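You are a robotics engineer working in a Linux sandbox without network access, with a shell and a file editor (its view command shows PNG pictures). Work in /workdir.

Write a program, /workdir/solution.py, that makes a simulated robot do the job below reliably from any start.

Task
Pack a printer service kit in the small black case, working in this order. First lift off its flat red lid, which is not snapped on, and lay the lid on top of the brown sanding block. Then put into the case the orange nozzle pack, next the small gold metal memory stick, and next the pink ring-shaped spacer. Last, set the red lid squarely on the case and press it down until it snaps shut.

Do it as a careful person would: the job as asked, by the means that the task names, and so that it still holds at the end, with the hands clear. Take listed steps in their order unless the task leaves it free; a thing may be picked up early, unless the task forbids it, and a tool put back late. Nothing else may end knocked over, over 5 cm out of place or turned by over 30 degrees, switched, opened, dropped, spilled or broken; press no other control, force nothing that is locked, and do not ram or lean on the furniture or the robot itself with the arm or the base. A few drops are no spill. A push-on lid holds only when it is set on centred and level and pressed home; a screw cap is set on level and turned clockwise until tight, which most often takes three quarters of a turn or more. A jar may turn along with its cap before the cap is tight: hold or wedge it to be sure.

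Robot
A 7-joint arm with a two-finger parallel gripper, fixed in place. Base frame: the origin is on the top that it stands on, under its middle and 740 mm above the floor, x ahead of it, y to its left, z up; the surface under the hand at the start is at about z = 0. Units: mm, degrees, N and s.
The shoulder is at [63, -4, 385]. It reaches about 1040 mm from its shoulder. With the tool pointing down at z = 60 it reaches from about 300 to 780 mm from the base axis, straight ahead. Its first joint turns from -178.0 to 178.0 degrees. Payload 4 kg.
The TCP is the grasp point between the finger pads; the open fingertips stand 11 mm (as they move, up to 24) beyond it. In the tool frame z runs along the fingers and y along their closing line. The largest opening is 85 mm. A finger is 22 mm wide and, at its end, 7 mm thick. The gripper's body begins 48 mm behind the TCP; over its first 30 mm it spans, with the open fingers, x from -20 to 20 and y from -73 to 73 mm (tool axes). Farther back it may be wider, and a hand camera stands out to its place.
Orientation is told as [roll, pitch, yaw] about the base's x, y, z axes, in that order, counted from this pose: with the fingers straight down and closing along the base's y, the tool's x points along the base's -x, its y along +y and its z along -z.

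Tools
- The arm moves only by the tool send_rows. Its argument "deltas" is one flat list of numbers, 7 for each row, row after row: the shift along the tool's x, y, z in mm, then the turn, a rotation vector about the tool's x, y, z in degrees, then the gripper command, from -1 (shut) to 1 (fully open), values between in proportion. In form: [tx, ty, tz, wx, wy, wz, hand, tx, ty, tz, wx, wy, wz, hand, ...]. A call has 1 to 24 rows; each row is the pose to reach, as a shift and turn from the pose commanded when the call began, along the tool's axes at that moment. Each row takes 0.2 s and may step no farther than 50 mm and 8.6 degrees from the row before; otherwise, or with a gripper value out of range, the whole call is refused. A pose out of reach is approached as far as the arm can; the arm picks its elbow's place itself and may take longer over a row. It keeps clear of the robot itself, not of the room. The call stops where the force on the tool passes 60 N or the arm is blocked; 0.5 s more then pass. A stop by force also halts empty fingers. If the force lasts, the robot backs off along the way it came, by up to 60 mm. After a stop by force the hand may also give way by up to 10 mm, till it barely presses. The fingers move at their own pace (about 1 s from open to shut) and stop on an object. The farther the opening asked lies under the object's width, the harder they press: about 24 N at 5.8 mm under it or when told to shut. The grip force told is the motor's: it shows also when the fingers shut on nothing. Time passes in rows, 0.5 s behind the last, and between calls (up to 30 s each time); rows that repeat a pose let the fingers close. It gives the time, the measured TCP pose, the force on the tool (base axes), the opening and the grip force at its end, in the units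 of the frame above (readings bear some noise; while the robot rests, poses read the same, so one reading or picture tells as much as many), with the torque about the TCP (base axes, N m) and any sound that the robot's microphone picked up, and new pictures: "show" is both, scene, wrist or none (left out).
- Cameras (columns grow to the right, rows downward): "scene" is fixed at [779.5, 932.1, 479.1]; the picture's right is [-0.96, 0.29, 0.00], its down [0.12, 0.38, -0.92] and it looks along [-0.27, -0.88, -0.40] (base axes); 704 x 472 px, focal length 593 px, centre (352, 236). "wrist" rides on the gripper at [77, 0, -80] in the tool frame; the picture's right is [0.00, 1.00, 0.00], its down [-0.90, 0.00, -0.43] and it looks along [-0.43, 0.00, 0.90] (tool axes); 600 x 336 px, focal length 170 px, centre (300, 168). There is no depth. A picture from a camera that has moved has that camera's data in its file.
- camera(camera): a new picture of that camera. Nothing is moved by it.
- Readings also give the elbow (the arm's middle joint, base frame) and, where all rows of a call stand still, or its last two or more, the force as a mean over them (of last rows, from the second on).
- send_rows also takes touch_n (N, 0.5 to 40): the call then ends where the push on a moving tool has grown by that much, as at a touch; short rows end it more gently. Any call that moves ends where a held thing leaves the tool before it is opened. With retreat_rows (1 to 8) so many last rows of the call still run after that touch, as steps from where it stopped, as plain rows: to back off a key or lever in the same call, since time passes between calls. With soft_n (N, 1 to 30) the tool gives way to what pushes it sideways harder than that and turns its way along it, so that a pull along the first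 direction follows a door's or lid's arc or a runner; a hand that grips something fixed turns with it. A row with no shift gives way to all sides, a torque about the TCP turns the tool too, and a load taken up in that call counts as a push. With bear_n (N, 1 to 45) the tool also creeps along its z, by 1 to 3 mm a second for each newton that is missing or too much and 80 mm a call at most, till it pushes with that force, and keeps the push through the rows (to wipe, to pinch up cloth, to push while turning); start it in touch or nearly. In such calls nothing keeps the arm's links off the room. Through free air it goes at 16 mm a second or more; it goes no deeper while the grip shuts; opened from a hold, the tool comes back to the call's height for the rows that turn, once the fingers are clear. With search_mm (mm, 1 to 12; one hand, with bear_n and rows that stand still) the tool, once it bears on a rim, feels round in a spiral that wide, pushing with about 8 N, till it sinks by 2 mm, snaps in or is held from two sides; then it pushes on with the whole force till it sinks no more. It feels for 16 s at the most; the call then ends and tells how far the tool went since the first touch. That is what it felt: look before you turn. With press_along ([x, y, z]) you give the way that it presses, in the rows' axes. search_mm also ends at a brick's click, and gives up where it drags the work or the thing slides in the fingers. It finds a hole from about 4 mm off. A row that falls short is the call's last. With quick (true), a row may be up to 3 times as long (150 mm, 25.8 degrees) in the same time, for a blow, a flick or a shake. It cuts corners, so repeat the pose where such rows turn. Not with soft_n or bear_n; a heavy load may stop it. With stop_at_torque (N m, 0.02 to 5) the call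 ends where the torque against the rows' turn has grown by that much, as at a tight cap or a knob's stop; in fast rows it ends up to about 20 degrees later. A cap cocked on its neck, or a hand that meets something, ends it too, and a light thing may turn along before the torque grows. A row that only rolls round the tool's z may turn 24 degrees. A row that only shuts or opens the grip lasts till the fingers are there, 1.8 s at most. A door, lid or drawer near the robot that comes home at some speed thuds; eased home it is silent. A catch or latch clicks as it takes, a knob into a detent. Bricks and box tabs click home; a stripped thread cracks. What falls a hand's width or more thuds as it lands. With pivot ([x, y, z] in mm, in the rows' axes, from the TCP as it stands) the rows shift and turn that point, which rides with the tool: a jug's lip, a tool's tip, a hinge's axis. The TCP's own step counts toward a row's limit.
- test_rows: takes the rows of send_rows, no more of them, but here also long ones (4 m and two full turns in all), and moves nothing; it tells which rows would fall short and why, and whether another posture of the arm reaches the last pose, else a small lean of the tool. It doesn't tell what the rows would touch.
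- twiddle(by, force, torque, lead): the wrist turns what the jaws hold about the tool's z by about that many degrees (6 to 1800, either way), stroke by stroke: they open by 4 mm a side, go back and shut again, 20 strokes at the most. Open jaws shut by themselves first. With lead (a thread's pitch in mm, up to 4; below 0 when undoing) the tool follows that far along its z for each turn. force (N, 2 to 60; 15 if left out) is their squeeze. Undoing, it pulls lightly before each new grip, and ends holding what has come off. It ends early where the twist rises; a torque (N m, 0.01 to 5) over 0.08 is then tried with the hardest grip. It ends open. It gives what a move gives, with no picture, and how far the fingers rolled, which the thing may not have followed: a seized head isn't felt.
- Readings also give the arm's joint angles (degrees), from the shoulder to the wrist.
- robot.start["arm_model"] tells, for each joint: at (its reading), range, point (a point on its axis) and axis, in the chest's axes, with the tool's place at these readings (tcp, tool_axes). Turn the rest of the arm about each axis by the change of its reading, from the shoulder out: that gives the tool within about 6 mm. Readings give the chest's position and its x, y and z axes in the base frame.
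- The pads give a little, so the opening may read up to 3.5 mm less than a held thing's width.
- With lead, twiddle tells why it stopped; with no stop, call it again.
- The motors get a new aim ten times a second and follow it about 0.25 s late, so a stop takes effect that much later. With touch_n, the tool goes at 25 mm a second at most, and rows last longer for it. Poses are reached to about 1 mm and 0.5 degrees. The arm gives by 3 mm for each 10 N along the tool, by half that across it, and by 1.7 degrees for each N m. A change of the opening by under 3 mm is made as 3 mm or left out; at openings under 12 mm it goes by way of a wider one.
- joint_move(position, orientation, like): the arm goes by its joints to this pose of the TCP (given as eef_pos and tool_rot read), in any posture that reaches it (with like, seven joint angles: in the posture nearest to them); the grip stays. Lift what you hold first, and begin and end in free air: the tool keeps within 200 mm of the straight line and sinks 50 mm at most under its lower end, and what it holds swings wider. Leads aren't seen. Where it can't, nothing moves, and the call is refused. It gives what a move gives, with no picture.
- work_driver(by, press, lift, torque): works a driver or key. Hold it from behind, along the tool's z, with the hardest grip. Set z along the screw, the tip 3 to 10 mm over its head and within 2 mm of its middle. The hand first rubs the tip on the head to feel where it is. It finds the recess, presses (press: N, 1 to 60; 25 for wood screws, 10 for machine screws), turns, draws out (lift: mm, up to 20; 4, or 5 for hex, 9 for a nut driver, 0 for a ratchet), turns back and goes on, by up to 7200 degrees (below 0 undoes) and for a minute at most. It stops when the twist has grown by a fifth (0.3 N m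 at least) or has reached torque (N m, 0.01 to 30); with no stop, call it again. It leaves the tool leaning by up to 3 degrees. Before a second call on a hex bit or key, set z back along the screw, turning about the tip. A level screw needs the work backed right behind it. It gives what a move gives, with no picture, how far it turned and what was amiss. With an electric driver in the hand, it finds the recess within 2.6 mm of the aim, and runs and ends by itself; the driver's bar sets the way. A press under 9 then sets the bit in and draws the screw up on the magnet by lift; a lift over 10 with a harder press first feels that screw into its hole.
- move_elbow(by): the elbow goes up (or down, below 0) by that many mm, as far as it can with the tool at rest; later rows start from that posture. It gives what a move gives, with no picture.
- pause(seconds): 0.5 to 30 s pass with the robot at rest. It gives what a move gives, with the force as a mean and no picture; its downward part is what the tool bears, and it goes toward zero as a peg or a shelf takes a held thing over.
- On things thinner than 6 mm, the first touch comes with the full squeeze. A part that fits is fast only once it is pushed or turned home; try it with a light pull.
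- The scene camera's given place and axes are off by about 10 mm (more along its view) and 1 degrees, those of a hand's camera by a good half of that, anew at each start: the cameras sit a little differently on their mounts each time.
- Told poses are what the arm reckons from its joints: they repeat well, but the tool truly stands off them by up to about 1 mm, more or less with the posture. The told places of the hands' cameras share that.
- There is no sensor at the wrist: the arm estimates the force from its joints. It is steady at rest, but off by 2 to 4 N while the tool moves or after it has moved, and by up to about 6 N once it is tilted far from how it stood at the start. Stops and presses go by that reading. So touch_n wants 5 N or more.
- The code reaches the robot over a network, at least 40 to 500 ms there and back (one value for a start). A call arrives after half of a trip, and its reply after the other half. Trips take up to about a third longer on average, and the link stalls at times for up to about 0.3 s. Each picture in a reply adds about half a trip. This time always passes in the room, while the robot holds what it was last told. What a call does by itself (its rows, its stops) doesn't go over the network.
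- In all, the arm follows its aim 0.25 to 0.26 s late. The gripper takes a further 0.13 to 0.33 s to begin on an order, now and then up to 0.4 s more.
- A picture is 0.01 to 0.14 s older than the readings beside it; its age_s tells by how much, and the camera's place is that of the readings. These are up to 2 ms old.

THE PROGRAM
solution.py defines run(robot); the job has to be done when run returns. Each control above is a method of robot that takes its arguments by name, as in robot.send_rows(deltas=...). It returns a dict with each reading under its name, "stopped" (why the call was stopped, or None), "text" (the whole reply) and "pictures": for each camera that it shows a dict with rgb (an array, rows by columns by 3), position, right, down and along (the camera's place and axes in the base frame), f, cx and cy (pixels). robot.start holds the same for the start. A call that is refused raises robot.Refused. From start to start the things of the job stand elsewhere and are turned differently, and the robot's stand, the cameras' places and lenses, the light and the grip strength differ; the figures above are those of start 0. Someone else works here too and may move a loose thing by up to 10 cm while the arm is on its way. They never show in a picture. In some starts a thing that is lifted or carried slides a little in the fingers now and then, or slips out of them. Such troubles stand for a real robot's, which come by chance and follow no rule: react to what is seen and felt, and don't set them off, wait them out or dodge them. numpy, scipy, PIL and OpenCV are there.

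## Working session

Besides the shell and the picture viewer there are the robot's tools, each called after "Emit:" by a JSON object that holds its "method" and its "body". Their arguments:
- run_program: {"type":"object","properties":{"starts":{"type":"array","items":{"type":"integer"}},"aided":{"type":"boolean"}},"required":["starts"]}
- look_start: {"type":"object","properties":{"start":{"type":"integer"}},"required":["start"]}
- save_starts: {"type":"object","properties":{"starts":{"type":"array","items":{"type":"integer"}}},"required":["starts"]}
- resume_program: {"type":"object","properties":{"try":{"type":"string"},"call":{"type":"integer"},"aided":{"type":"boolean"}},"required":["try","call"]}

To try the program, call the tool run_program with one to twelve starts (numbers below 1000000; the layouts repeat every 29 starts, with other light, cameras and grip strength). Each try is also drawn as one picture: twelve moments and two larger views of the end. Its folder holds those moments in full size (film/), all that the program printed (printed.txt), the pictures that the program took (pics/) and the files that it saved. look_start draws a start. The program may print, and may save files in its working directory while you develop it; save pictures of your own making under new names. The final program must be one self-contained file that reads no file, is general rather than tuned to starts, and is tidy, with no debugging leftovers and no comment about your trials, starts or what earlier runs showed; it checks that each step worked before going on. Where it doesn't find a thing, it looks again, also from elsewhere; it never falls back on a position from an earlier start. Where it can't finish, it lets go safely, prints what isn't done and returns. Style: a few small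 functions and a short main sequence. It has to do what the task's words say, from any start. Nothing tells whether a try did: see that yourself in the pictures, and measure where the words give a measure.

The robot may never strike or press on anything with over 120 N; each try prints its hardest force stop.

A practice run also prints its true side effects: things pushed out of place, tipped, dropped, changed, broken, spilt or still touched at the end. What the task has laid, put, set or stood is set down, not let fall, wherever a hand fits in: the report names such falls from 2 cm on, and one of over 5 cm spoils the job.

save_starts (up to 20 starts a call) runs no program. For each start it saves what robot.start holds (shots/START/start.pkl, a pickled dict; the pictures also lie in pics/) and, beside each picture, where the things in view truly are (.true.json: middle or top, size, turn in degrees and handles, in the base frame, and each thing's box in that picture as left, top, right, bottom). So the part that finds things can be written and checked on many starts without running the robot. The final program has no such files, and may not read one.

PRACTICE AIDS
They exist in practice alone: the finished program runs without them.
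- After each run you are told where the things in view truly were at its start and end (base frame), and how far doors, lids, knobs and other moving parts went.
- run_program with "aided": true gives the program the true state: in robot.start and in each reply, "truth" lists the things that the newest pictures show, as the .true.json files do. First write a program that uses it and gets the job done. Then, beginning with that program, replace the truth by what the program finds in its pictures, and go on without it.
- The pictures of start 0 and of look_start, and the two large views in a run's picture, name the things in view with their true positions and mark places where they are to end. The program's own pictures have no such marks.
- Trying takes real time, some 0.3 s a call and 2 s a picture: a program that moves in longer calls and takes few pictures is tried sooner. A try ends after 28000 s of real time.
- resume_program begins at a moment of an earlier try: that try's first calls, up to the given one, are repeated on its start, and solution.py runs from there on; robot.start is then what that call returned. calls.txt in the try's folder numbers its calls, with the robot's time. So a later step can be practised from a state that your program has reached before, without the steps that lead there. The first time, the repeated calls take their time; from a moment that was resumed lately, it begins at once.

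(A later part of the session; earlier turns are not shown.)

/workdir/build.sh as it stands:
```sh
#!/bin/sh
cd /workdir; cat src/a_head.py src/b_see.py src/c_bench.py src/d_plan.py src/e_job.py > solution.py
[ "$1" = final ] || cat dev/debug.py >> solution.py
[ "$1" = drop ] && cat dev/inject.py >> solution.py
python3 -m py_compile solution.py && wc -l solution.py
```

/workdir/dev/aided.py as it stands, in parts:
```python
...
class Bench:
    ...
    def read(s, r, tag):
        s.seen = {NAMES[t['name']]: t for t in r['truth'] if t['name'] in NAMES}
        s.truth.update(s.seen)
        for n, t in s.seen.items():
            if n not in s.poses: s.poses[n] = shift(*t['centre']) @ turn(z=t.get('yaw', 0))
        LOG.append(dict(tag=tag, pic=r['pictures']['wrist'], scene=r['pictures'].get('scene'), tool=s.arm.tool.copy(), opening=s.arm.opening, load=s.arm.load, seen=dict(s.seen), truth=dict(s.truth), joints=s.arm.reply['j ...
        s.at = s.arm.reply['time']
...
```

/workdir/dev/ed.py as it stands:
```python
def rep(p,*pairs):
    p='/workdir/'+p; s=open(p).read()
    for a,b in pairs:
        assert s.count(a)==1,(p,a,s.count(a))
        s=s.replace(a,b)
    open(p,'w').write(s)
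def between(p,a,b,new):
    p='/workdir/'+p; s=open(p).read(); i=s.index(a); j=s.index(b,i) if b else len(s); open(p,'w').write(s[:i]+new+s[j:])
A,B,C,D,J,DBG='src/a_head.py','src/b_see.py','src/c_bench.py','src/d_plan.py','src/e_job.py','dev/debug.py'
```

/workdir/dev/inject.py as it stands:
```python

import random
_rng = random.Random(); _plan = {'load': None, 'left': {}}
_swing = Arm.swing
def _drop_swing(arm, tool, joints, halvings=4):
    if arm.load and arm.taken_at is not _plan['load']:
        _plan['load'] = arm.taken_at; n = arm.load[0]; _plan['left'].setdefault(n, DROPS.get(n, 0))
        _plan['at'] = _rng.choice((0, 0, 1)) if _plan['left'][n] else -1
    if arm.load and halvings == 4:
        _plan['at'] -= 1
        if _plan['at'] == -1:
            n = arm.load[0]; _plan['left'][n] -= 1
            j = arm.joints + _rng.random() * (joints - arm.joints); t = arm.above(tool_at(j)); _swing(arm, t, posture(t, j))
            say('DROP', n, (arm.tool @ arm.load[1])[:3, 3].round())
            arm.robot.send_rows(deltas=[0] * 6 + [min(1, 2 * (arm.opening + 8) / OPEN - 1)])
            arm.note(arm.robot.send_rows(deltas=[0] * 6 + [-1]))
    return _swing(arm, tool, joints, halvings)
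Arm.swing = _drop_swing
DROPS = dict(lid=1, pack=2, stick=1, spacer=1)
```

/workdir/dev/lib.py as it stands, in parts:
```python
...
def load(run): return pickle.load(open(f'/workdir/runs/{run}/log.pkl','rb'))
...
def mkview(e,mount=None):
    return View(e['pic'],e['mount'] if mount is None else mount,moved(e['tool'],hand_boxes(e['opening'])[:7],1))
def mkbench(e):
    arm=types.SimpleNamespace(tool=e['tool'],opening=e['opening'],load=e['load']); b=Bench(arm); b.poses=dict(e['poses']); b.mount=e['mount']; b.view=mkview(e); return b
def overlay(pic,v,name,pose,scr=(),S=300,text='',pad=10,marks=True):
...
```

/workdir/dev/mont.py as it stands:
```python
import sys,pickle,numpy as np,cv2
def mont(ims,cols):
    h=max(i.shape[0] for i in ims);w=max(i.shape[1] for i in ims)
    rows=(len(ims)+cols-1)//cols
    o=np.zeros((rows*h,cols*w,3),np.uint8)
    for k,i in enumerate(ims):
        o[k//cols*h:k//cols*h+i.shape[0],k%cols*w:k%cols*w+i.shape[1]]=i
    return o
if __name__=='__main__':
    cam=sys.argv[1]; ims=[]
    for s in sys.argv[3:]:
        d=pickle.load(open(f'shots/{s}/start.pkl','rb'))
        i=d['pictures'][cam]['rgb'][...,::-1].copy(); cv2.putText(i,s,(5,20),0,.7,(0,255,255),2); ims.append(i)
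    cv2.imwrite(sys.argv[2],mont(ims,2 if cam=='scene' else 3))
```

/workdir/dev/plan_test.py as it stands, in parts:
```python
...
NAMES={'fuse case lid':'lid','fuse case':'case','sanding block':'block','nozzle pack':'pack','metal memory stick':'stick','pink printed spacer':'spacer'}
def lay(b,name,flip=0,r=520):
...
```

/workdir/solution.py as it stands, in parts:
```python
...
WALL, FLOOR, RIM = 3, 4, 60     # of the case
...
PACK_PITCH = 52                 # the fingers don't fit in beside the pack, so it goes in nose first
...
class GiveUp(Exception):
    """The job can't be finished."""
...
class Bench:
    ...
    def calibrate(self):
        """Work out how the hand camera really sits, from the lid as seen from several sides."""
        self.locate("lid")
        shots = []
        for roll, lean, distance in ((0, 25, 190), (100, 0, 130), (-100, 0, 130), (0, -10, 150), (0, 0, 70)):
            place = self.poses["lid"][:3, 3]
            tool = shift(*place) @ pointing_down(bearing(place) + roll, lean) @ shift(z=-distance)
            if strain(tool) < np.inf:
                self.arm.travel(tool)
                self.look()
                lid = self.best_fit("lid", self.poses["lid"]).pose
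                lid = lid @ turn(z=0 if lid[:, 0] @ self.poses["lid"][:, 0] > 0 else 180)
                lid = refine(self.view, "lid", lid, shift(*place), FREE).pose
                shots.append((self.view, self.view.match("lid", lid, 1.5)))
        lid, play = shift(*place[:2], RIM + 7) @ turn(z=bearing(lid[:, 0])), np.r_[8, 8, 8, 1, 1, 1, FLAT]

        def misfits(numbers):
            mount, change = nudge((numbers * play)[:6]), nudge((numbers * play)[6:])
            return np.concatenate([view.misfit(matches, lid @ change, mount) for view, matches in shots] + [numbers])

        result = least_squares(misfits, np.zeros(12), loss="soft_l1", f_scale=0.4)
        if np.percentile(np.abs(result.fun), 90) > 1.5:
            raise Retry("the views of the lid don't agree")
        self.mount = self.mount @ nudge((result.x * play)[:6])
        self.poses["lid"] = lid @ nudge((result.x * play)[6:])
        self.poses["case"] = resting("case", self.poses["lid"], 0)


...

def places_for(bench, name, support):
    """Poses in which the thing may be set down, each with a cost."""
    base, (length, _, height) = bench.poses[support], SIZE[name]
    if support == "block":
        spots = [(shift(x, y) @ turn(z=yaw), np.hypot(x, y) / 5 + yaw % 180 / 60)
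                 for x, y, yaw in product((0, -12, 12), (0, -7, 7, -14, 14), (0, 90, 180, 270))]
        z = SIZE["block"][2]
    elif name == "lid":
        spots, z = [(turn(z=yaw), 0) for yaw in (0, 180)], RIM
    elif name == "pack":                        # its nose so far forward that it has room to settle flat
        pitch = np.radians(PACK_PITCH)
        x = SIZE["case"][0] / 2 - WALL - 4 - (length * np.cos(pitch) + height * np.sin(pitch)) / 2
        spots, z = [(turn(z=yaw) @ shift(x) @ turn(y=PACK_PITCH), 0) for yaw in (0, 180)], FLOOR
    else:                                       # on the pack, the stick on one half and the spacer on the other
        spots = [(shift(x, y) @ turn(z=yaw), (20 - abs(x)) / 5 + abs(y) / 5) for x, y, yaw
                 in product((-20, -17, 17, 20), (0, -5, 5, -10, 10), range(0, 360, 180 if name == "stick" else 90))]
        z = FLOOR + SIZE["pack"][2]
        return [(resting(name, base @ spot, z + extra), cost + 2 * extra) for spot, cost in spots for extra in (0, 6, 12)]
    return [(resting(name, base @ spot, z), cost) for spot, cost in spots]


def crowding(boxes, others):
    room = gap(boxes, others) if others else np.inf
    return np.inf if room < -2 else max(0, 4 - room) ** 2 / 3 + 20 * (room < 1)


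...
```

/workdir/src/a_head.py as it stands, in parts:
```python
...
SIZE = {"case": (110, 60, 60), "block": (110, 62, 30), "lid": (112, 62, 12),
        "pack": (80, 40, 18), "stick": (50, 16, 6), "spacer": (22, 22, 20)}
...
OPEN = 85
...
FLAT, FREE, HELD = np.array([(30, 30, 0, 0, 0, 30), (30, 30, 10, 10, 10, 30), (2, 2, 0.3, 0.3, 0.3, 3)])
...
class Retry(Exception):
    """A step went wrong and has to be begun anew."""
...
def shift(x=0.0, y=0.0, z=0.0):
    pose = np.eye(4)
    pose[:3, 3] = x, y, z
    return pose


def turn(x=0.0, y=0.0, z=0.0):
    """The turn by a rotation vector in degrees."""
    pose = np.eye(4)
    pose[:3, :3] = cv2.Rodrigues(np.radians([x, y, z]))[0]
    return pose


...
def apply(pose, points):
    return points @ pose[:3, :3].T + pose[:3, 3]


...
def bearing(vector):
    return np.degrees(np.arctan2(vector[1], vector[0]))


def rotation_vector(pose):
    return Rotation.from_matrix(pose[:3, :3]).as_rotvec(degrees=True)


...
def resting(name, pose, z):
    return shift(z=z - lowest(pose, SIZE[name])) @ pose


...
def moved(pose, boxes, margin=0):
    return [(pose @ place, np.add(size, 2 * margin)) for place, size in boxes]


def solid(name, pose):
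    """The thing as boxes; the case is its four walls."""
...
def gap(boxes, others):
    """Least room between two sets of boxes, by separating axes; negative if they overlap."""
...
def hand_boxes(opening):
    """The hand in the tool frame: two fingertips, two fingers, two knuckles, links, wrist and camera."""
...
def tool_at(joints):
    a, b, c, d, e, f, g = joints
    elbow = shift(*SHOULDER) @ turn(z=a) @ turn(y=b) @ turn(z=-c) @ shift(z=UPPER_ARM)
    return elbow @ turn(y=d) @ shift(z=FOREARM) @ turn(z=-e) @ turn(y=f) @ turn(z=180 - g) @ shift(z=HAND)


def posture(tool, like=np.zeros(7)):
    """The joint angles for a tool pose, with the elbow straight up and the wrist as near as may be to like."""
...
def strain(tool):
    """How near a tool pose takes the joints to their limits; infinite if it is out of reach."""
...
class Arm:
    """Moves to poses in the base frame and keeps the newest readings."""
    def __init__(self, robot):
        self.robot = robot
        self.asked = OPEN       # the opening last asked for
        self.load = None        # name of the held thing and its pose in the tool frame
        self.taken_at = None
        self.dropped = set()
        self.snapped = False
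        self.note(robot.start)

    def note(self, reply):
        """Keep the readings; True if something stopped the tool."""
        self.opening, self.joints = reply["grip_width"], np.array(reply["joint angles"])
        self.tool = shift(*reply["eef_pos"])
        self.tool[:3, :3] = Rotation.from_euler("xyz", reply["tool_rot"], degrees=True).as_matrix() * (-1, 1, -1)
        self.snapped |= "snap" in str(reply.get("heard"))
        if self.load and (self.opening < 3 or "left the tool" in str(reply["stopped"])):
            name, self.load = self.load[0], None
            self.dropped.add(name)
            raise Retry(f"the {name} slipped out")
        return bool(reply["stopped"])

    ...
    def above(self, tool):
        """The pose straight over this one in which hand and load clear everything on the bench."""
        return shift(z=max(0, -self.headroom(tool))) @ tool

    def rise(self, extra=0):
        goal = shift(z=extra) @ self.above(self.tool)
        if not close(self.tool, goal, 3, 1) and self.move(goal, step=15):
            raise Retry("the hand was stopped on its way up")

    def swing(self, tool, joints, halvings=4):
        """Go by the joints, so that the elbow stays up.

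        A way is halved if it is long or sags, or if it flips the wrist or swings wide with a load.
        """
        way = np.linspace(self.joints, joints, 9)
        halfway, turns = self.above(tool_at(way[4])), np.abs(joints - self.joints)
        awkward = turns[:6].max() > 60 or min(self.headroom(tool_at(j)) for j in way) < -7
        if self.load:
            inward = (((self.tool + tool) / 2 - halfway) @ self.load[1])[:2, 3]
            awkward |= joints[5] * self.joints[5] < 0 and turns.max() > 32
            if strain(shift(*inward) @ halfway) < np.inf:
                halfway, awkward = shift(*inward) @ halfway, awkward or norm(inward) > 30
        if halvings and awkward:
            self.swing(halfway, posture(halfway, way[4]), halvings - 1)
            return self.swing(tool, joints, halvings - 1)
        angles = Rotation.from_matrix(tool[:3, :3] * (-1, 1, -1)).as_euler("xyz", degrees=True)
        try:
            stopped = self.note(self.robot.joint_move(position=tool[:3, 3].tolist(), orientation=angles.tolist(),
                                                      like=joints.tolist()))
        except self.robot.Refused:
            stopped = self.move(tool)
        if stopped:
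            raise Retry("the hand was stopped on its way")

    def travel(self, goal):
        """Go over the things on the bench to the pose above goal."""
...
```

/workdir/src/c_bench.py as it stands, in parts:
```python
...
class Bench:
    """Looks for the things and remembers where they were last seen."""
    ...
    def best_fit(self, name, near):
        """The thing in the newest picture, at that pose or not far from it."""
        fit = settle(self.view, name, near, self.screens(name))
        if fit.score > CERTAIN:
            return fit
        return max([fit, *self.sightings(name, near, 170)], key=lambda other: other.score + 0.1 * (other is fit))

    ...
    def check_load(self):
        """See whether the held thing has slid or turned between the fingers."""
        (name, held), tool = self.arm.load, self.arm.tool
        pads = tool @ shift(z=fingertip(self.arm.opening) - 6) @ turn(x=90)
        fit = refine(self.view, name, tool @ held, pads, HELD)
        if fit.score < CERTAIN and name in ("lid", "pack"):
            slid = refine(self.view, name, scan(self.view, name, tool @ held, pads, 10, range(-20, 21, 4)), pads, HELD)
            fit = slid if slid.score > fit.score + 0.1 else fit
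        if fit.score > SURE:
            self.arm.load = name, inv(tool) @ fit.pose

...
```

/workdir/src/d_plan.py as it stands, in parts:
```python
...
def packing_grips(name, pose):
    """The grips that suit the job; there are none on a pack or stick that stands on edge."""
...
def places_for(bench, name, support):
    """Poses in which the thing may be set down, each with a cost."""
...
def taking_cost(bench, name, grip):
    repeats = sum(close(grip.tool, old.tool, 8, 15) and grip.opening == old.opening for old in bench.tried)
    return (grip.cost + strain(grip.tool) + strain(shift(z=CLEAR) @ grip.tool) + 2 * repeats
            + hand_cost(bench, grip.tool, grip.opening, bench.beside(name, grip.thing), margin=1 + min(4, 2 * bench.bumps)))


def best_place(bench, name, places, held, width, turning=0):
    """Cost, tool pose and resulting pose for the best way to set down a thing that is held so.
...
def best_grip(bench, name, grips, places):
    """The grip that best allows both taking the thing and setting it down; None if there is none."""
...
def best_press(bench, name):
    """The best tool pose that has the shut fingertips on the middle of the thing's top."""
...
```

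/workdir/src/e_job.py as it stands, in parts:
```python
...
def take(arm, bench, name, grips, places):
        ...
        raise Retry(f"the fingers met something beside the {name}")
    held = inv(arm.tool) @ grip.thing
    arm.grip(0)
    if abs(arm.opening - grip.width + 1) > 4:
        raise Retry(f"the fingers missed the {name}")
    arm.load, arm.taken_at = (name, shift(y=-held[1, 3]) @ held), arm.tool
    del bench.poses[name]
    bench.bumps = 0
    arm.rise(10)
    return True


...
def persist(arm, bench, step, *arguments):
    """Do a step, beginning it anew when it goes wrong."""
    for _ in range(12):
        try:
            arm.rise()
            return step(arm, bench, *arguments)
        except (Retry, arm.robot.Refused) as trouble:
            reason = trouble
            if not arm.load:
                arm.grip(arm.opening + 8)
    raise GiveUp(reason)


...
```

```bash
cd /workdir/dev && python3 - <<'E'
from ed import *
rep(A,('''        self.opening, self.joints = reply["grip_width"], np.array(reply["joint angles"])
''','''        closed_by = self.opening - reply["grip_width"]
        self.opening, self.joints = reply["grip_width"], np.array(reply["joint angles"])
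'''),
('''        if self.load and (self.opening < 3 or "left the tool"''','''        if self.load and (self.opening < 3 or closed_by > 14 or "left the tool"'''),
('''        self.asked = OPEN       # the opening last asked for
''','''        self.opening = OPEN
        self.asked = OPEN       # the opening last asked for
'''),
('''        self.dropped = set()
''','''        self.dropped = set()
        self.blocked = 0        # how often the arm has run into something
'''),
('''        if stopped:
            raise Retry("the hand was stopped on its way")''','''        if stopped:
            self.blocked += 1
            self.rise(50)
            raise (Retry if self.blocked < 3 else GiveUp)("the hand was stopped on its way")'''))
rep(J,('''    except (Retry, arm.robot.Refused) as trouble:
        print(''','''    except (Retry, GiveUp, arm.robot.Refused) as trouble:
        print('''))
rep('dev/inject.py',('''j = arm.joints + _rng.random() * (joints - arm.joints); t = arm.above(tool_at(j)); _swing(arm, t, posture(t, j))''',
'''s = _rng.random(); j = arm.joints + s * (joints - arm.joints); t = arm.above(tool_at(j))
            u = shift(*((arm.tool * (1 - s) + tool * s - t) @ arm.load[1])[:2, 3]) @ t; t = u if strain(u) < np.inf else arm.tool
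            _swing(arm, t, posture(t, j), 3)'''))
E
cat plan_test.py
```

```text
import json,time,sys,types,pickle
exec(''.join(open(f'/workdir/src/{f}.py').read() for f in('a_head','b_see','c_bench','d_plan','e_job')))
NAMES={'fuse case lid':'lid','fuse case':'case','sanding block':'block','nozzle pack':'pack','metal memory stick':'stick','pink printed spacer':'spacer'}
def lay(b,name,flip=0,r=520):
    spots=[turn(z=bearing(b.middle())+15)@shift(r) for r in range(460,701,60)]; spot=spots[2]
    keep=dict(b.poses)
    for n in list(b.poses):
        if n!=name and n!='case' and norm((b.poses[n]-spot)[:2,3])<130: del b.poses[n]
    pl=[(resting(name,spot@turn(z=yaw)@turn(*tilt)@turn(x=flip),0),norm(tilt)/10) for spot,yaw,tilt in product(spots,range(0,360,30),SETTLING)]
    gr=best_grip(b,name,any_grips(name,b.poses[name]),pl)
    if not gr: b.poses=keep; return 'NONE'
    held=inv(gr.tool)@gr.thing; c=taking_cost(b,name,gr); del b.poses[name]; c2,tool,th=best_place(b,name,pl,held,gr.width); b.poses=keep
    return f"{c:.0f}+{c2:.0f} w{gr.width} l{norm(tilt_to(gr.tool[:3,2])):.0f}>{norm(tilt_to(tool[:3,2])):.0f} t{np.degrees(np.arccos(abs((tool@held)[2,2]))):.0f} j{(posture(gr.tool)[[0,1,3]]-(bearing(b.middle()),0,0)).round().astype(int)}{(posture(tool)[[0,1,3]]-(bearing(b.middle()),0,0)).round().astype(int)}"
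for s in map(int,sys.argv[1:]):
    d=pickle.load(open(f'shots/{s}/start.pkl','rb')); arm=Arm(types.SimpleNamespace(start=d)); b=Bench(arm)
    for t in json.load(open(f'shots/{s}/pics/000_scene.true.json'))['things']:
        if t['name'] in NAMES: b.poses[NAMES[t['name']]]=shift(*t['centre'])@turn(z=t['yaw'])
    o=[];t0=time.time()
    if 'FLIP' in __import__('os').environ: o.append('flip '+lay(b,'lid',180))
    if 0:
        for n,st in (('pack',(90,0,0)),('pack',(0,90,0)),('stick',(90,0,0))):
            p=b.poses[n]; b.poses[n]=resting(n,p@turn(*st),0); o.append(n+' '+lay(b,n)); b.poses[n]=p
    for name,sup in (('lid','block'),('pack','case'),('stick','case'),('spacer','case'),('lid','case')):
        pl=places_for(b,name,sup); gr=best_grip(b,name,packing_grips(name,b.poses[name]),pl)
        if not gr: o.append(name+' LAY '+lay(b,name)); b.poses[name]=resting(name,b.poses['case']@shift(20*(name=='stick')),4+18*(name=='stick')); continue
        held=inv(gr.tool)@gr.thing; c=taking_cost(b,name,gr)
        del b.poses[name]; c2,tool,th=best_place(b,name,pl,held,gr.width)
        o.append(f"{c:.0f}+{c2:.0f}")
        b.poses[name]=th if name!='pack' else resting(name,b.poses['case'],4)
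    print(s,'|'.join(o),f'press {norm(tilt_to(best_press(b,"lid")[:3,2])):.0f}',f'{time.time()-t0:.0f}s',flush=True)
```

```bash
cd /workdir && cat > dev/mix_test.py <<'E'
"""planning on made-up layouts: places drawn from the known layouts, jittered, any yaw"""
import sys; argv=sys.argv[1:]; sys.argv=sys.argv[:1]
exec(open('/workdir/dev/plan_test.py').read())
L=[]
for s in range(29):
    R=turn(z={3:45,4:45,22:45,8:90,25:90}.get(s,0))
    L.append({NAMES[t['name']]:R@shift(*t['centre'])@turn(z=t['yaw']) for t in json.load(open(f'shots/{s}/pics/000_scene.true.json'))['things'] if t['name'] in NAMES})
N=['case','block','pack','stick','spacer']
def mingap(P): return min(gap([(P[a],SIZE[a])],[(P[b],SIZE[b])]) for a in N for b in N if a<b and a in P and b in P)
if argv[0]=='0':
    print('gaps',sorted(round(mingap(P)) for P in L)[:8]); print({n:np.percentile([norm(P[n][:2,3]) for P in L if n in P],(0,50,100)).round().tolist() for n in N})
d=pickle.load(open('shots/0/start.pkl','rb')); stats={}
for seed in range(int(argv[0]),int(argv[1])):
    rng=np.random.default_rng(seed)
    while True:
        P={}
        for n in N:
            c=[Q[n] for Q in L if n in Q]; p=c[rng.integers(len(c))][:3,3]+np.r_[rng.uniform(-20,20,2),0]; P[n]=shift(*p)@turn(z=rng.uniform(0,360))
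        if mingap(P)>10: break
    P['lid']=shift(z=37)@P['case']
    b=Bench(Arm(types.SimpleNamespace(start=d))); b.poses=dict(P); o=[]
    for name,sup in (('lid','block'),('pack','case'),('stick','case'),('spacer','case'),('lid','case')):
        pl=places_for(b,name,sup); gr=best_grip(b,name,packing_grips(name,b.poses[name]),pl)
        if not gr:
            r=lay(b,name); key=(name,sup,'NONE' if r=='NONE' else 'LAY'); stats[key]=stats.get(key,0)+1
            if r=='NONE' or name=='lid': o.append(f"{name}>{sup} {r[:8]} r={norm(b.poses[name][:2,3]):.0f} sup r={norm(b.poses[sup][:2,3]):.0f}")
            b.poses[name]=resting(name,b.poses[sup]@shift(20*(name=='stick')),{'lid':30 if sup=='block' else 60,'pack':4}.get(name,22)); continue
        held=inv(gr.tool)@gr.thing; c=taking_cost(b,name,gr)
        del b.poses[name]; c2,tool,th=best_place(b,name,pl,held,gr.width)
        if max(c,c2)>19: o.append(f"{name}>{sup} tight {c:.0f}+{c2:.0f}")
        b.poses[name]=th if name!='pack' else resting(name,b.poses['case'],4)
    if strain(best_press(b,'lid'))==np.inf: o.append('no press')
    if o: print(seed,'|'.join(o),flush=True)
print(stats)
E
export OMP_NUM_THREADS=1; (timeout 560 python3 dev/mix_test.py 0 150 > /tmp/m0 2>&1 & timeout 560 python3 dev/mix_test.py 150 300 > /tmp/m1 2>&1; wait); cat /tmp/m0 /tmp/m1
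```

```text
gaps [14, 15, 16, 18, 20, 27, 30, 32]
{'case': [421.0, 515.0, 608.0], 'block': [253.0, 442.0, 591.0], 'pack': [501.0, 740.0, 937.0], 'stick': [291.0, 468.0, 706.0], 'spacer': [339.0, 578.0, 796.0]}
54 pack>case tight 28+1
129 pack>case NONE r=950 sup r=571
{('pack', 'case', 'LAY'): 30, ('stick', 'case', 'LAY'): 2, ('pack', 'case', 'NONE'): 1}
190 pack>case NONE r=953 sup r=574
293 pack>case NONE r=943 sup r=448
{('pack', 'case', 'LAY'): 33, ('pack', 'case', 'NONE'): 2}
```

```bash
cd /workdir && grep -n 'fit case\|RETRY\|LAID\|grip \|heard' runs/026_start95/events.txt | cut -c1-120 | head -40
```

```text
67:76 grip lid (np.int64(62), np.int64(82), 0.6, array([ 251., -524.,   83.]), 16)
72:80 grip lid (np.int64(62), np.int64(82), 0.6, array([ 251., -524.,   83.]), 16)
93:105 grip pack (40, 60, 1.3, array([ 364., -594.,   28.]), 26)
99:110 grip pack (40, 60, 1.3, array([ 364., -595.,   28.]), 26)
110:126 fit case 0.74 [221.0, -521.0, 30.0] moved 28
115:131 fit case 0.93 [220.0, -521.0, 30.0] moved 1
118:133 fit case 0.82 [220.0, -521.0, 30.0] moved 0
123:138 fit case 0.72 [219.0, -521.0, 30.0] moved 1
128:142 fit case 0 [219.0, -521.0, 30.0] moved 0
135:151 fit case 0.99 [220.0, -521.0, 30.0] moved 1
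137:151 grip stick (np.int64(16), np.int64(36), 0.0, array([ 505., -494.,   25.]), 0)
142:159 grip stick (np.int64(16), np.int64(36), 0.0, array([ 505., -494.,   25.]), 0)
152:175 fit case 0.9 [220.0, -521.0, 30.0] moved 1
156:177 fit case 0.98 [220.0, -520.0, 30.0] moved 1
162:186 fit case 0.97 [220.0, -522.0, 30.0] moved 1
164:186 grip spacer (np.int64(22), np.int64(42), 0.5, array([ 352., -309.,   33.]), 12)
169:194 grip spacer (np.int64(22), np.int64(42), 0.5, array([ 352., -309.,   33.]), 12)
179:210 fit case 0.86 [221.0, -522.0, 30.0] moved 1
183:212 fit case 0.85 [221.0, -522.0, 30.0] moved 0
189:221 fit case 0.85 [221.0, -523.0, 30.0] moved 1
191:221 grip lid (np.int64(62), np.int64(82), 0.6, array([  68., -275.,   52.]), 16)
196:226 grip lid (np.int64(62), np.int64(82), 0.6, array([  68., -275.,   52.]), 16)
205:239 fit case 0.98 [222.0, -523.0, 30.0] moved 0
209:241 fit case 0 [221.0, -523.0, 30.0] moved 1
```

```bash
cd /workdir && sed -n '67,110p' runs/026_start95/events.txt | grep -v 'fit\|load\|grip ' | cut -c1-125; cat > /tmp/q.py <<'E'
import sys; sys.path.insert(0,'/workdir/dev')
from lib import *
L=load('026_start95'); c=L[20]['poses']['case']
ks=[k for k,e in enumerate(L) if 78<e['t']<128]
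for k in ks:
    e=L[k]; b=mkbench(e); f=b.best_fit('case',c); print(k,e['t'],round(f.score,2),f.pose[:2,3].round())
E
OMP_NUM_THREADS=1 python3 /tmp/q.py
```

```text
78 #46 send_rows [339.8, -337.6, 125.7] [-59, 46, -1, 98, -15, 48, 28] w82.4/0.1 F[2.1, 0.2, 2.2] None None
80 #47 joint_move [250.8, -524.1, 132.6] [-61, 54, 1, 76, 17, 56, 61] w82.4/0.1 F[2.2, -1.0, 1.0] None None
pic 25 wrist
81 #49 send_rows [251.0, -524.7, 133.2] [-61, 54, 1, 76, 17, 56, 61] w82.4/0.1 F[1.0, -0.9, 0.4] None None
83 #50 send_rows [251.4, -523.2, 131.8] [-61, 54, 1, 77, 17, 56, 61] w82.4/0.0 F[1.3, -1.1, 0.7] None None
87 #51 send_rows [251.4, -523.8, 83.5] [-61, 58, 2, 77, 18, 51, 59] w82.4/0.0 F[2.4, -0.8, -1.2] None None
89 #52 send_rows [251.6, -523.9, 83.7] [-61, 58, 2, 77, 18, 51, 59] w62.1/22.6 F[1.7, -1.0, -0.9] None None
90 #53 send_rows [251.6, -524.3, 117.2] [-61, 55, 1, 76, 17, 55, 60] w62.1/22.4 F[-0.5, -0.4, -1.8] None None
92 #54 joint_move [203.8, -377.0, 112.0] [-64, 45, 0, 104, 10, 42, 31] w62.1/22.4 F[1.2, 2.2, -1.0] None None
95 #55 joint_move [156.6, -229.1, 107.7] [-66, 39, 0, 128, 2, 28, 2] w62.1/22.5 F[0.4, -0.5, 0.4] None None
pic 26 wrist
96 #57 joint_move [66.7, -276.6, 107.2] [-82, 40, 1, 124, 9, 31, 12] w62.1/22.4 F[2.0, -2.0, -1.7] None None
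pic 27 wrist
98 #59 send_rows [67.9, -275.8, 112.6] [-81, 40, 1, 124, 9, 33, 11] w62.1/22.1 F[0.4, -0.2, -1.1] None None
102 #60 send_rows [67.6, -276.7, 57.6] [-81, 48, 2, 123, 9, 25, 11] w62.1/22.4 F[-0.1, -0.1, 0.9] stopped in row 16: the forc
103 #61 send_rows [67.6, -276.6, 57.6] [-81, 48, 2, 123, 9, 25, 11] w68.0/0.0 F[-0.1, 0.0, 0.0] None None
105 #62 send_rows [66.7, -276.2, 112.4] [-81, 40, 2, 124, 8, 33, 12] w68.0/0.1 F[1.9, -0.6, 0.2] None None
pic 28 wrist
107 #64 send_rows [66.9, -276.3, 113.2] [-81, 39, 2, 124, 8, 33, 12] w59.9/0.0 F[1.5, -1.8, 0.7] None None
108 #65 joint_move [207.0, -450.7, 106.5] [-74, 44, 0, 105, -8, 27, 25] w59.9/0.1 F[-0.5, 0.0, 1.1] None None
110 #66 joint_move [363.8, -594.0, 107.0] [-67, 54, -1, 87, -27, 16, 43] w59.9/0.1 F[0.4, 1.0, -0.1] None None
pic 29 wrist
112 #68 send_rows [363.7, -594.7, 106.9] [-67, 54, -1, 87, -27, 16, 43] w59.9/0.1 F[0.7, 0.9, 0.7] None None
112 #69 send_rows [363.7, -594.7, 106.9] [-67, 54, -1, 87, -27, 16, 43] w59.9/0.1 F[0.7, 0.9, 0.7] None None
117 #70 send_rows [363.8, -596.4, 28.1] [-70, 63, -6, 86, -27, 7, 45] w59.9/0.0 F[0.8, -2.2, -0.3] None None
118 #71 send_rows [364.0, -595.8, 27.9] [-70, 63, -6, 86, -27, 7, 46] w39.7/23.2 F[1.4, -1.7, -0.7] None None
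120 #72 send_rows [363.8, -595.2, 122.9] [-66, 52, 1, 87, -29, 17, 43] w39.7/22.4 F[0.1, 0.6, -0.2] None None
123 #73 joint_move [290.1, -515.2, 143.9] [-66, 48, 0, 84, -1, 44, 51] w39.7/22.6 F[0.4, -1.1, 0.1] None None
125 #74 joint_move [261.6, -472.0, 157.2] [-61, 47, 0, 86, 12, 53, 50] w39.7/23.3 F[0.8, -1.6, -1.9] None None
126 #75 joint_move [236.3, -424.8, 166.9] [-52, 45, 1, 93, 27, 57, 44] w39.7/22.8 F[0.4, -0.2, -0.7] None None
pic 30 wrist
25 80.0 0 [ 248. -525.]
26 94.7 0 [ 239. -534.]
27 96.5 0 [ 239. -534.]
28 104.8 0 [ 239. -534.]
29 110.1 0 [ 247. -525.]
30 126.3 0.74 [ 221. -521.]
31 126.3 0.72 [ 221. -521.]
```

```bash
cd /workdir && grep -h 'grip pack' runs/029_start124/events.txt runs/030_start37/events.txt runs/025_start8/events.txt | head -8; ls runs/026_start95/film; cat > /tmp/q.py <<'E'
import sys; sys.path.insert(0,'/workdir/dev')
from lib import *
L=load('026_start95'); e=L[29]; c=e['poses']['case']; print(c[:3,3],bearing(c[:,0]))
tool=shift(z=28-106.9)@e['tool']
print([round(gap([b],solid('case',c))) for b in moved(tool,hand_boxes(60))])
print((inv(tool)@c)[:3,3].round(), tool[:3,:3].round(2))
for p in product((-55,55),(-30,30)): print(apply(inv(tool)@c,np.array([*p,30.])).round())
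E
OMP_NUM_THREADS=1 python3 /tmp/q.py
```

```text
94 grip pack (40, 60, 1.3, array([ 364., -596.,   28.]), 26)
99 grip pack (40, 60, 1.3, array([ 365., -596.,   28.]), 26)
161 grip pack (40, 60, 1.3, array([ 363., -595.,   28.]), 26)
167 grip pack (40, 60, 1.3, array([ 363., -596.,   28.]), 26)
200 grip pack (40, 60, 1.3, array([ 173., -437.,   28.]), 26)
207 grip pack (40, 60, 1.3, array([ 173., -437.,   28.]), 26)
228 grip pack (40, 60, 1.3, array([ 259., -425.,   28.]), 26)
235 grip pack (40, 60, 1.3, array([ 260., -425.,   28.]), 26)
00_0s.png
01_22s.png
02_46s.png
03_65s.png
04_83s.png
05_102s.png
06_117s.png
07_139s.png
08_167s.png
09_196s.png
10_232s.png
11_261s.png
[ 248.24252186 -524.79465487   30.        ] -170.68077005134685
[71, 69, 63, 57, 53, 40, 32, 8, 92]
[-115.   41.  -58.] [[ 0.59 -0.75  0.29]
 [-0.68 -0.66 -0.33]
 [ 0.44 -0.   -0.9 ]]
[-98. -21. -83.]
[-52.  11. -61.]
[-151.   72. -108.]
[-105.  104.  -86.]
```

```bash
cd /workdir && cat > /tmp/q.py <<'E'
import sys; sys.path.insert(0,'/workdir/dev')
from lib import *
ims=[cv2.imread('/workdir/runs/026_start95/film/'+f) for f in ('05_102s.png','06_117s.png')]
print(ims[0].shape)
cv2.imwrite('/tmp/o.png',np.hstack(ims))
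for r in ('029_start124','030_start37','025_start8'):
    print(r,[l.strip() for l in open(f'/workdir/runs/{r}/events.txt') if 'fit case' in l][:2])
E
python3 /tmp/q.py
```

```text
(400, 640, 3)
029_start124 ['115 fit case 0.85 [247.0, -526.0, 30.0] moved 1', '117 fit case 0.81 [248.0, -526.0, 30.0] moved 1']
030_start37 ['255 fit case 0.99 [-0.7, -1.5, 0.0] moved 1', '307 fit case 0.88 [0.5, -1.3, 0.0] moved 1']
025_start8 ['294 fit case 0.98 [1.0, -0.4, 0.0] moved 2', '298 fit case 0 [9.9, 1.3, 0.0] moved 9']
```

View /tmp/o.png

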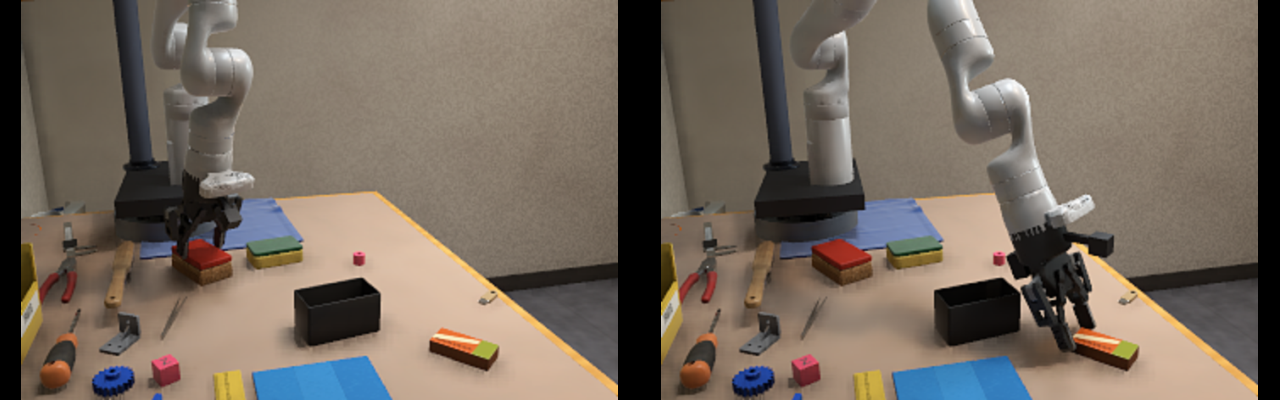

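```bash
cd /workdir && grep -n 'load pack' runs/026_start95/events.txt runs/029_start124/events.txt; cat > /tmp/q.py <<'E'
import sys; sys.path.insert(0,'/workdir/dev')
from lib import *
ims=[]
for run,ks in (('026_start95',(30,)),('029_start124',None)):
    L=load(run); ks=ks or [next(k for k,e in enumerate(L) if e['load'] and e['load'][0]=='pack')]
    for k in ks:
        e=L[k]; ims.append(overlay(e['pic'],mkview(e),'pack',e['tool']@e['load'][1],S=400,pad=30,text=run))
cv2.imwrite('/tmp/o.png',np.hstack(ims))
E
python3 /tmp/q.py
```

```text
runs/026_start95/events.txt:109:126 load pack [12.4 -1.1 54.7] [224.0, -426.0, 112.0]
runs/026_start95/events.txt:122:138 load pack [11.3 -1.1 57.7] [235.0, -517.0, 119.0]
runs/026_start95/events.txt:127:142 load pack [11.2 -0.7 57.3] [234.0, -517.0, 122.0]
runs/029_start124/events.txt:107:115 load pack [30.7  0.  37.8] [249.0, -425.0, 121.0]
runs/029_start124/events.txt:111:117 load pack [30.9  0.2 37.6] [263.0, -524.0, 122.0]
```

View /tmp/o.png

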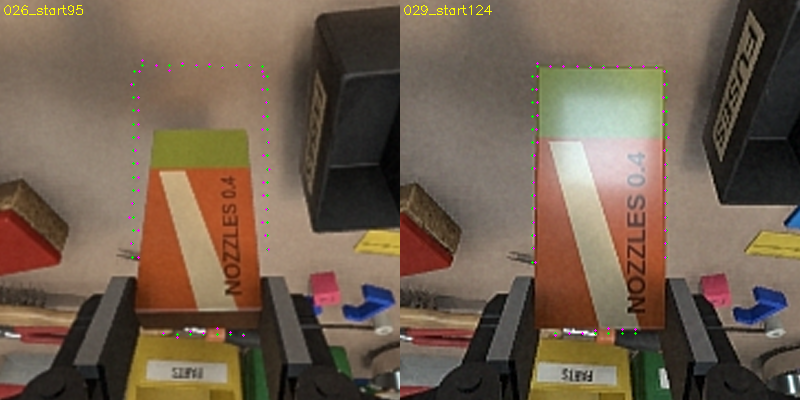

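```bash
cd /workdir && cat > /tmp/q.py <<'E'
import sys; sys.path.insert(0,'/workdir/dev')
from lib import *
n=0; slips={}
for d in sorted(glob.glob('/workdir/runs/02[36789]_*')):
    run=os.path.basename(d); L=load(run); n+=1; o=[]
    for a,b in zip(L,L[1:]):
        if a['load'] and b['load'] and a['load'][0]==b['load'][0]:
            r=inv(a['load'][1])@b['load'][1]; ang=norm(rotation_vector(r))
            if ang>7 or norm(r[:3,3])>5: o.append(f"{a['load'][0]} {ang:.0f}deg {norm(r[:3,3]):.0f}mm")
    o+=[l.strip()[-24:] for l in open(d+'/events.txt') if 'slipped out' in l and 'RETRY' in l]
    if o: print(run,o)
print(n)
E
python3 /tmp/q.py
```

```text
023_start47 ['lid 0deg 7mm']
023_start65 ['pack 16deg 14mm', 'lid 0deg 7mm']
023_start72 ['pack 4deg 6mm', 'RY the stick slipped out']
026_start100 ['pack 6deg 7mm']
026_start91 ['lid 1deg 6mm', 'ETRY the lid slipped out', 'RY the stick slipped out']
026_start95 ['pack 26deg 26mm', 'pack 9deg 3mm']
028_start109 ['lid 4deg 9mm']
028_start112 ['lid 1deg 8mm']
028_start115 ['lid 0deg 5mm']
028_start118 ['Y the spacer slipped out']
029_start123 ['stick 7deg 3mm']
029_start125 ['spacer 5deg 7mm']
50
```

```bash
cd /workdir && for r in 028_start118 023_start72 026_start91; do echo == $r; grep -A14 'RETRY the s.* slipped out' runs/$r/events.txt | grep -v '#\|^pic' | cut -c1-120 | head -6; done; cd dev; python3 - <<'E'
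from ed import *
rep(J,('''    arm.rise(10)
    return True''','''    arm.rise(30 if name == "pack" else 10)      # the pack overhangs the fingers and may swing down
    return True'''))
rep(C,('range(-20, 21, 4)), pads, HELD)','range(-40, 41, 4)), pads, HELD)'))
E
```

```text
== 028_start118
202 RETRY the spacer slipped out
206 fit spacer 0.84 [565.0, 394.0, 11.0] moved 1
208 fit spacer 0.83 [565.0, 393.0, 11.0] moved 1
208 confirm spacer [564. 393.  11.] True pic 36
208 grip spacer (np.int64(22), np.int64(42), 0.5, array([561., 393.,  34.]), 12)
217 fit spacer 0.65 [563.0, 393.0, 11.0] moved 1
== 023_start72
209 RETRY the stick slipped out
216 fit stick 0.72 [378.0, 216.0, 30.0] moved 163
219 fit stick 0.77 [408.0, 219.0, 68.0] moved 48
219 confirm stick [261. 327.   3.] True pic 36
219 grip stick None
223 grip stick (np.int64(50), np.int64(70), 4.0, array([405., 212.,  87.]), 30)
== 026_start91
287 RETRY the stick slipped out
293 fit stick 0.7 [365.0, 6.0, 3.0] moved 1
296 fit stick 0.66 [366.0, 6.0, 3.0] moved 1
296 confirm stick [365.   7.   3.] True pic 53
296 grip stick (np.int64(16), np.int64(36), 0.0, array([366.,   6.,  25.]), 0)
304 fit stick 0.63 [366.0, 6.0, 3.0] moved 0
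```

```bash
cd /workdir && grep -v '#\|^pic' runs/030_start37/events.txt | cut -c1-110 | sed -n '/^258 DROP/,/^360/p' | head -30
```

```text
258 DROP pack [ 228. -507.  122.]
261 RETRY the pack slipped out
279 fit pack 0.99 [0.2, -0.2, 0.0] moved 1
281 fit pack 0.95 [0.1, 0.3, 0.0] moved 0
281 confirm pack [ 258. -524.   13.] True pic 46
281 grip stick (np.int64(16), np.int64(36), 0.0, array([ 504., -495.,   25.]), 0)
291 fit stick 0.77 [0.2, -1.2, 0.0] moved 0
291 grip stick (np.int64(16), np.int64(36), 0.0, array([ 504., -495.,   25.]), 0)
307 load stick [ 0.6  0.3 23.2] [0.7, -0.4, 1.3]
307 fit case 0.88 [0.5, -1.3, 0.0] moved 1
310 DROP stick [ 266. -506.   88.]
314 RETRY the stick slipped out
321 fit stick 0.73 [-0.2, -0.7, 0.0] moved 0
324 fit stick 0.61 [-0.6, -0.5, 0.0] moved 0
324 confirm stick [ 266. -507.   25.] True pic 51
324 grip spacer (np.int64(22), np.int64(42), 0.5, array([ 351., -310.,   33.]), 12)
330 fit spacer 0.94 [0.4, -0.7, 0.0] moved 0
330 grip spacer (np.int64(22), np.int64(42), 0.5, array([ 351., -310.,   33.]), 12)
345 DROP spacer [ 237. -476.   99.]
346 heard thud
348 RETRY the spacer slipped out
353 fit spacer 0.81 [1.3, 0.9, 0.0] moved 2
356 fit spacer 0.57 [1.1, 1.1, 0.0] moved 0
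356 confirm spacer [ 289. -403.   11.] True pic 55
356 grip spacer (np.int64(22), np.int64(42), 0.5, array([ 293., -404.,   34.]), 12)
361 fit spacer 0.93 [0.2, -0.2, 0.0] moved 2
361 grip spacer (np.int64(22), np.int64(42), 0.5, array([ 292., -405.,   34.]), 12)
376 load spacer [ 1.9  0.  22.7] [-0.3, -0.4, 1.8]
376 fit case 0.86 [0.3, -1.5, 0.0] moved 0
378 load spacer [ 1.9  0.  22.7] [1.2, -0.7, 5.9]
```

```bash
cd /workdir/dev && python3 - <<'E'
from ed import *
between(D,'def places_for','def crowding','''def places_for(bench, name, support):
    """Poses in which the thing may be set down, each with a cost."""
    length, _, height = SIZE[name]
    if support == "block":
        spots = [(shift(x, y) @ turn(z=yaw), np.hypot(x, y) / 5 + yaw % 180 / 60)
                 for x, y, yaw in product((0, -12, 12), (0, -7, 7, -14, 14), (0, 90, 180, 270))]
        levels = [SIZE["block"][2]]
    elif name == "lid":
        spots, levels = [(turn(z=yaw), 0) for yaw in (0, 180)], [RIM]
    elif name == "pack":                        # its nose so far forward that it has room to settle flat
        pitch = np.radians(PACK_PITCH)
        x = SIZE["case"][0] / 2 - WALL - 4 - (length * np.cos(pitch) + height * np.sin(pitch)) / 2
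        spots, levels = [(turn(z=yaw) @ shift(x) @ turn(y=PACK_PITCH), 0) for yaw in (0, 180)], [FLOOR]
    else:                                       # on either half of the pack, or else on what lies there
        spots = [(shift(x, y) @ turn(z=yaw), (20 - abs(x)) / 5 + abs(y) / 5) for x, y, yaw
                 in product((-20, -17, 17, 20), (0, -5, 5, -10, 10), range(0, 360, 180 if name == "stick" else 90))]
        levels = [FLOOR + SIZE["pack"][2] + extra for extra in (0, 6, 12)]
    return [(resting(name, bench.poses[support] @ spot, z), cost + 2 * (z - levels[0]))
            for (spot, cost), z in product(spots, levels)]


''')
rep(C,('''        shots = []
        for roll, lean, distance in ((0, 25, 190), (100, 0, 130), (-100, 0, 130), (0, -10, 150), (0, 0, 70)):
            place = self.poses["lid"][:3, 3]
''','''        place, shots = self.poses["lid"][:3, 3], []
        for roll, lean, distance in ((0, 25, 190), (100, 0, 130), (-100, 0, 130), (0, -10, 150), (0, 0, 70)):
'''),
('''        lid, play = shift(*place[:2], RIM + 7)''','''        if not shots:
            raise GiveUp("the lid is out of reach")
        lid, play = shift(*place[:2], RIM + 7)'''))
E
cd ..; ./build.sh drop; awk 'length>124' src/*.py | wc -l; python3 -m pyflakes solution.py 2>/dev/null | head
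```

```text
1193 solution.py
1
```

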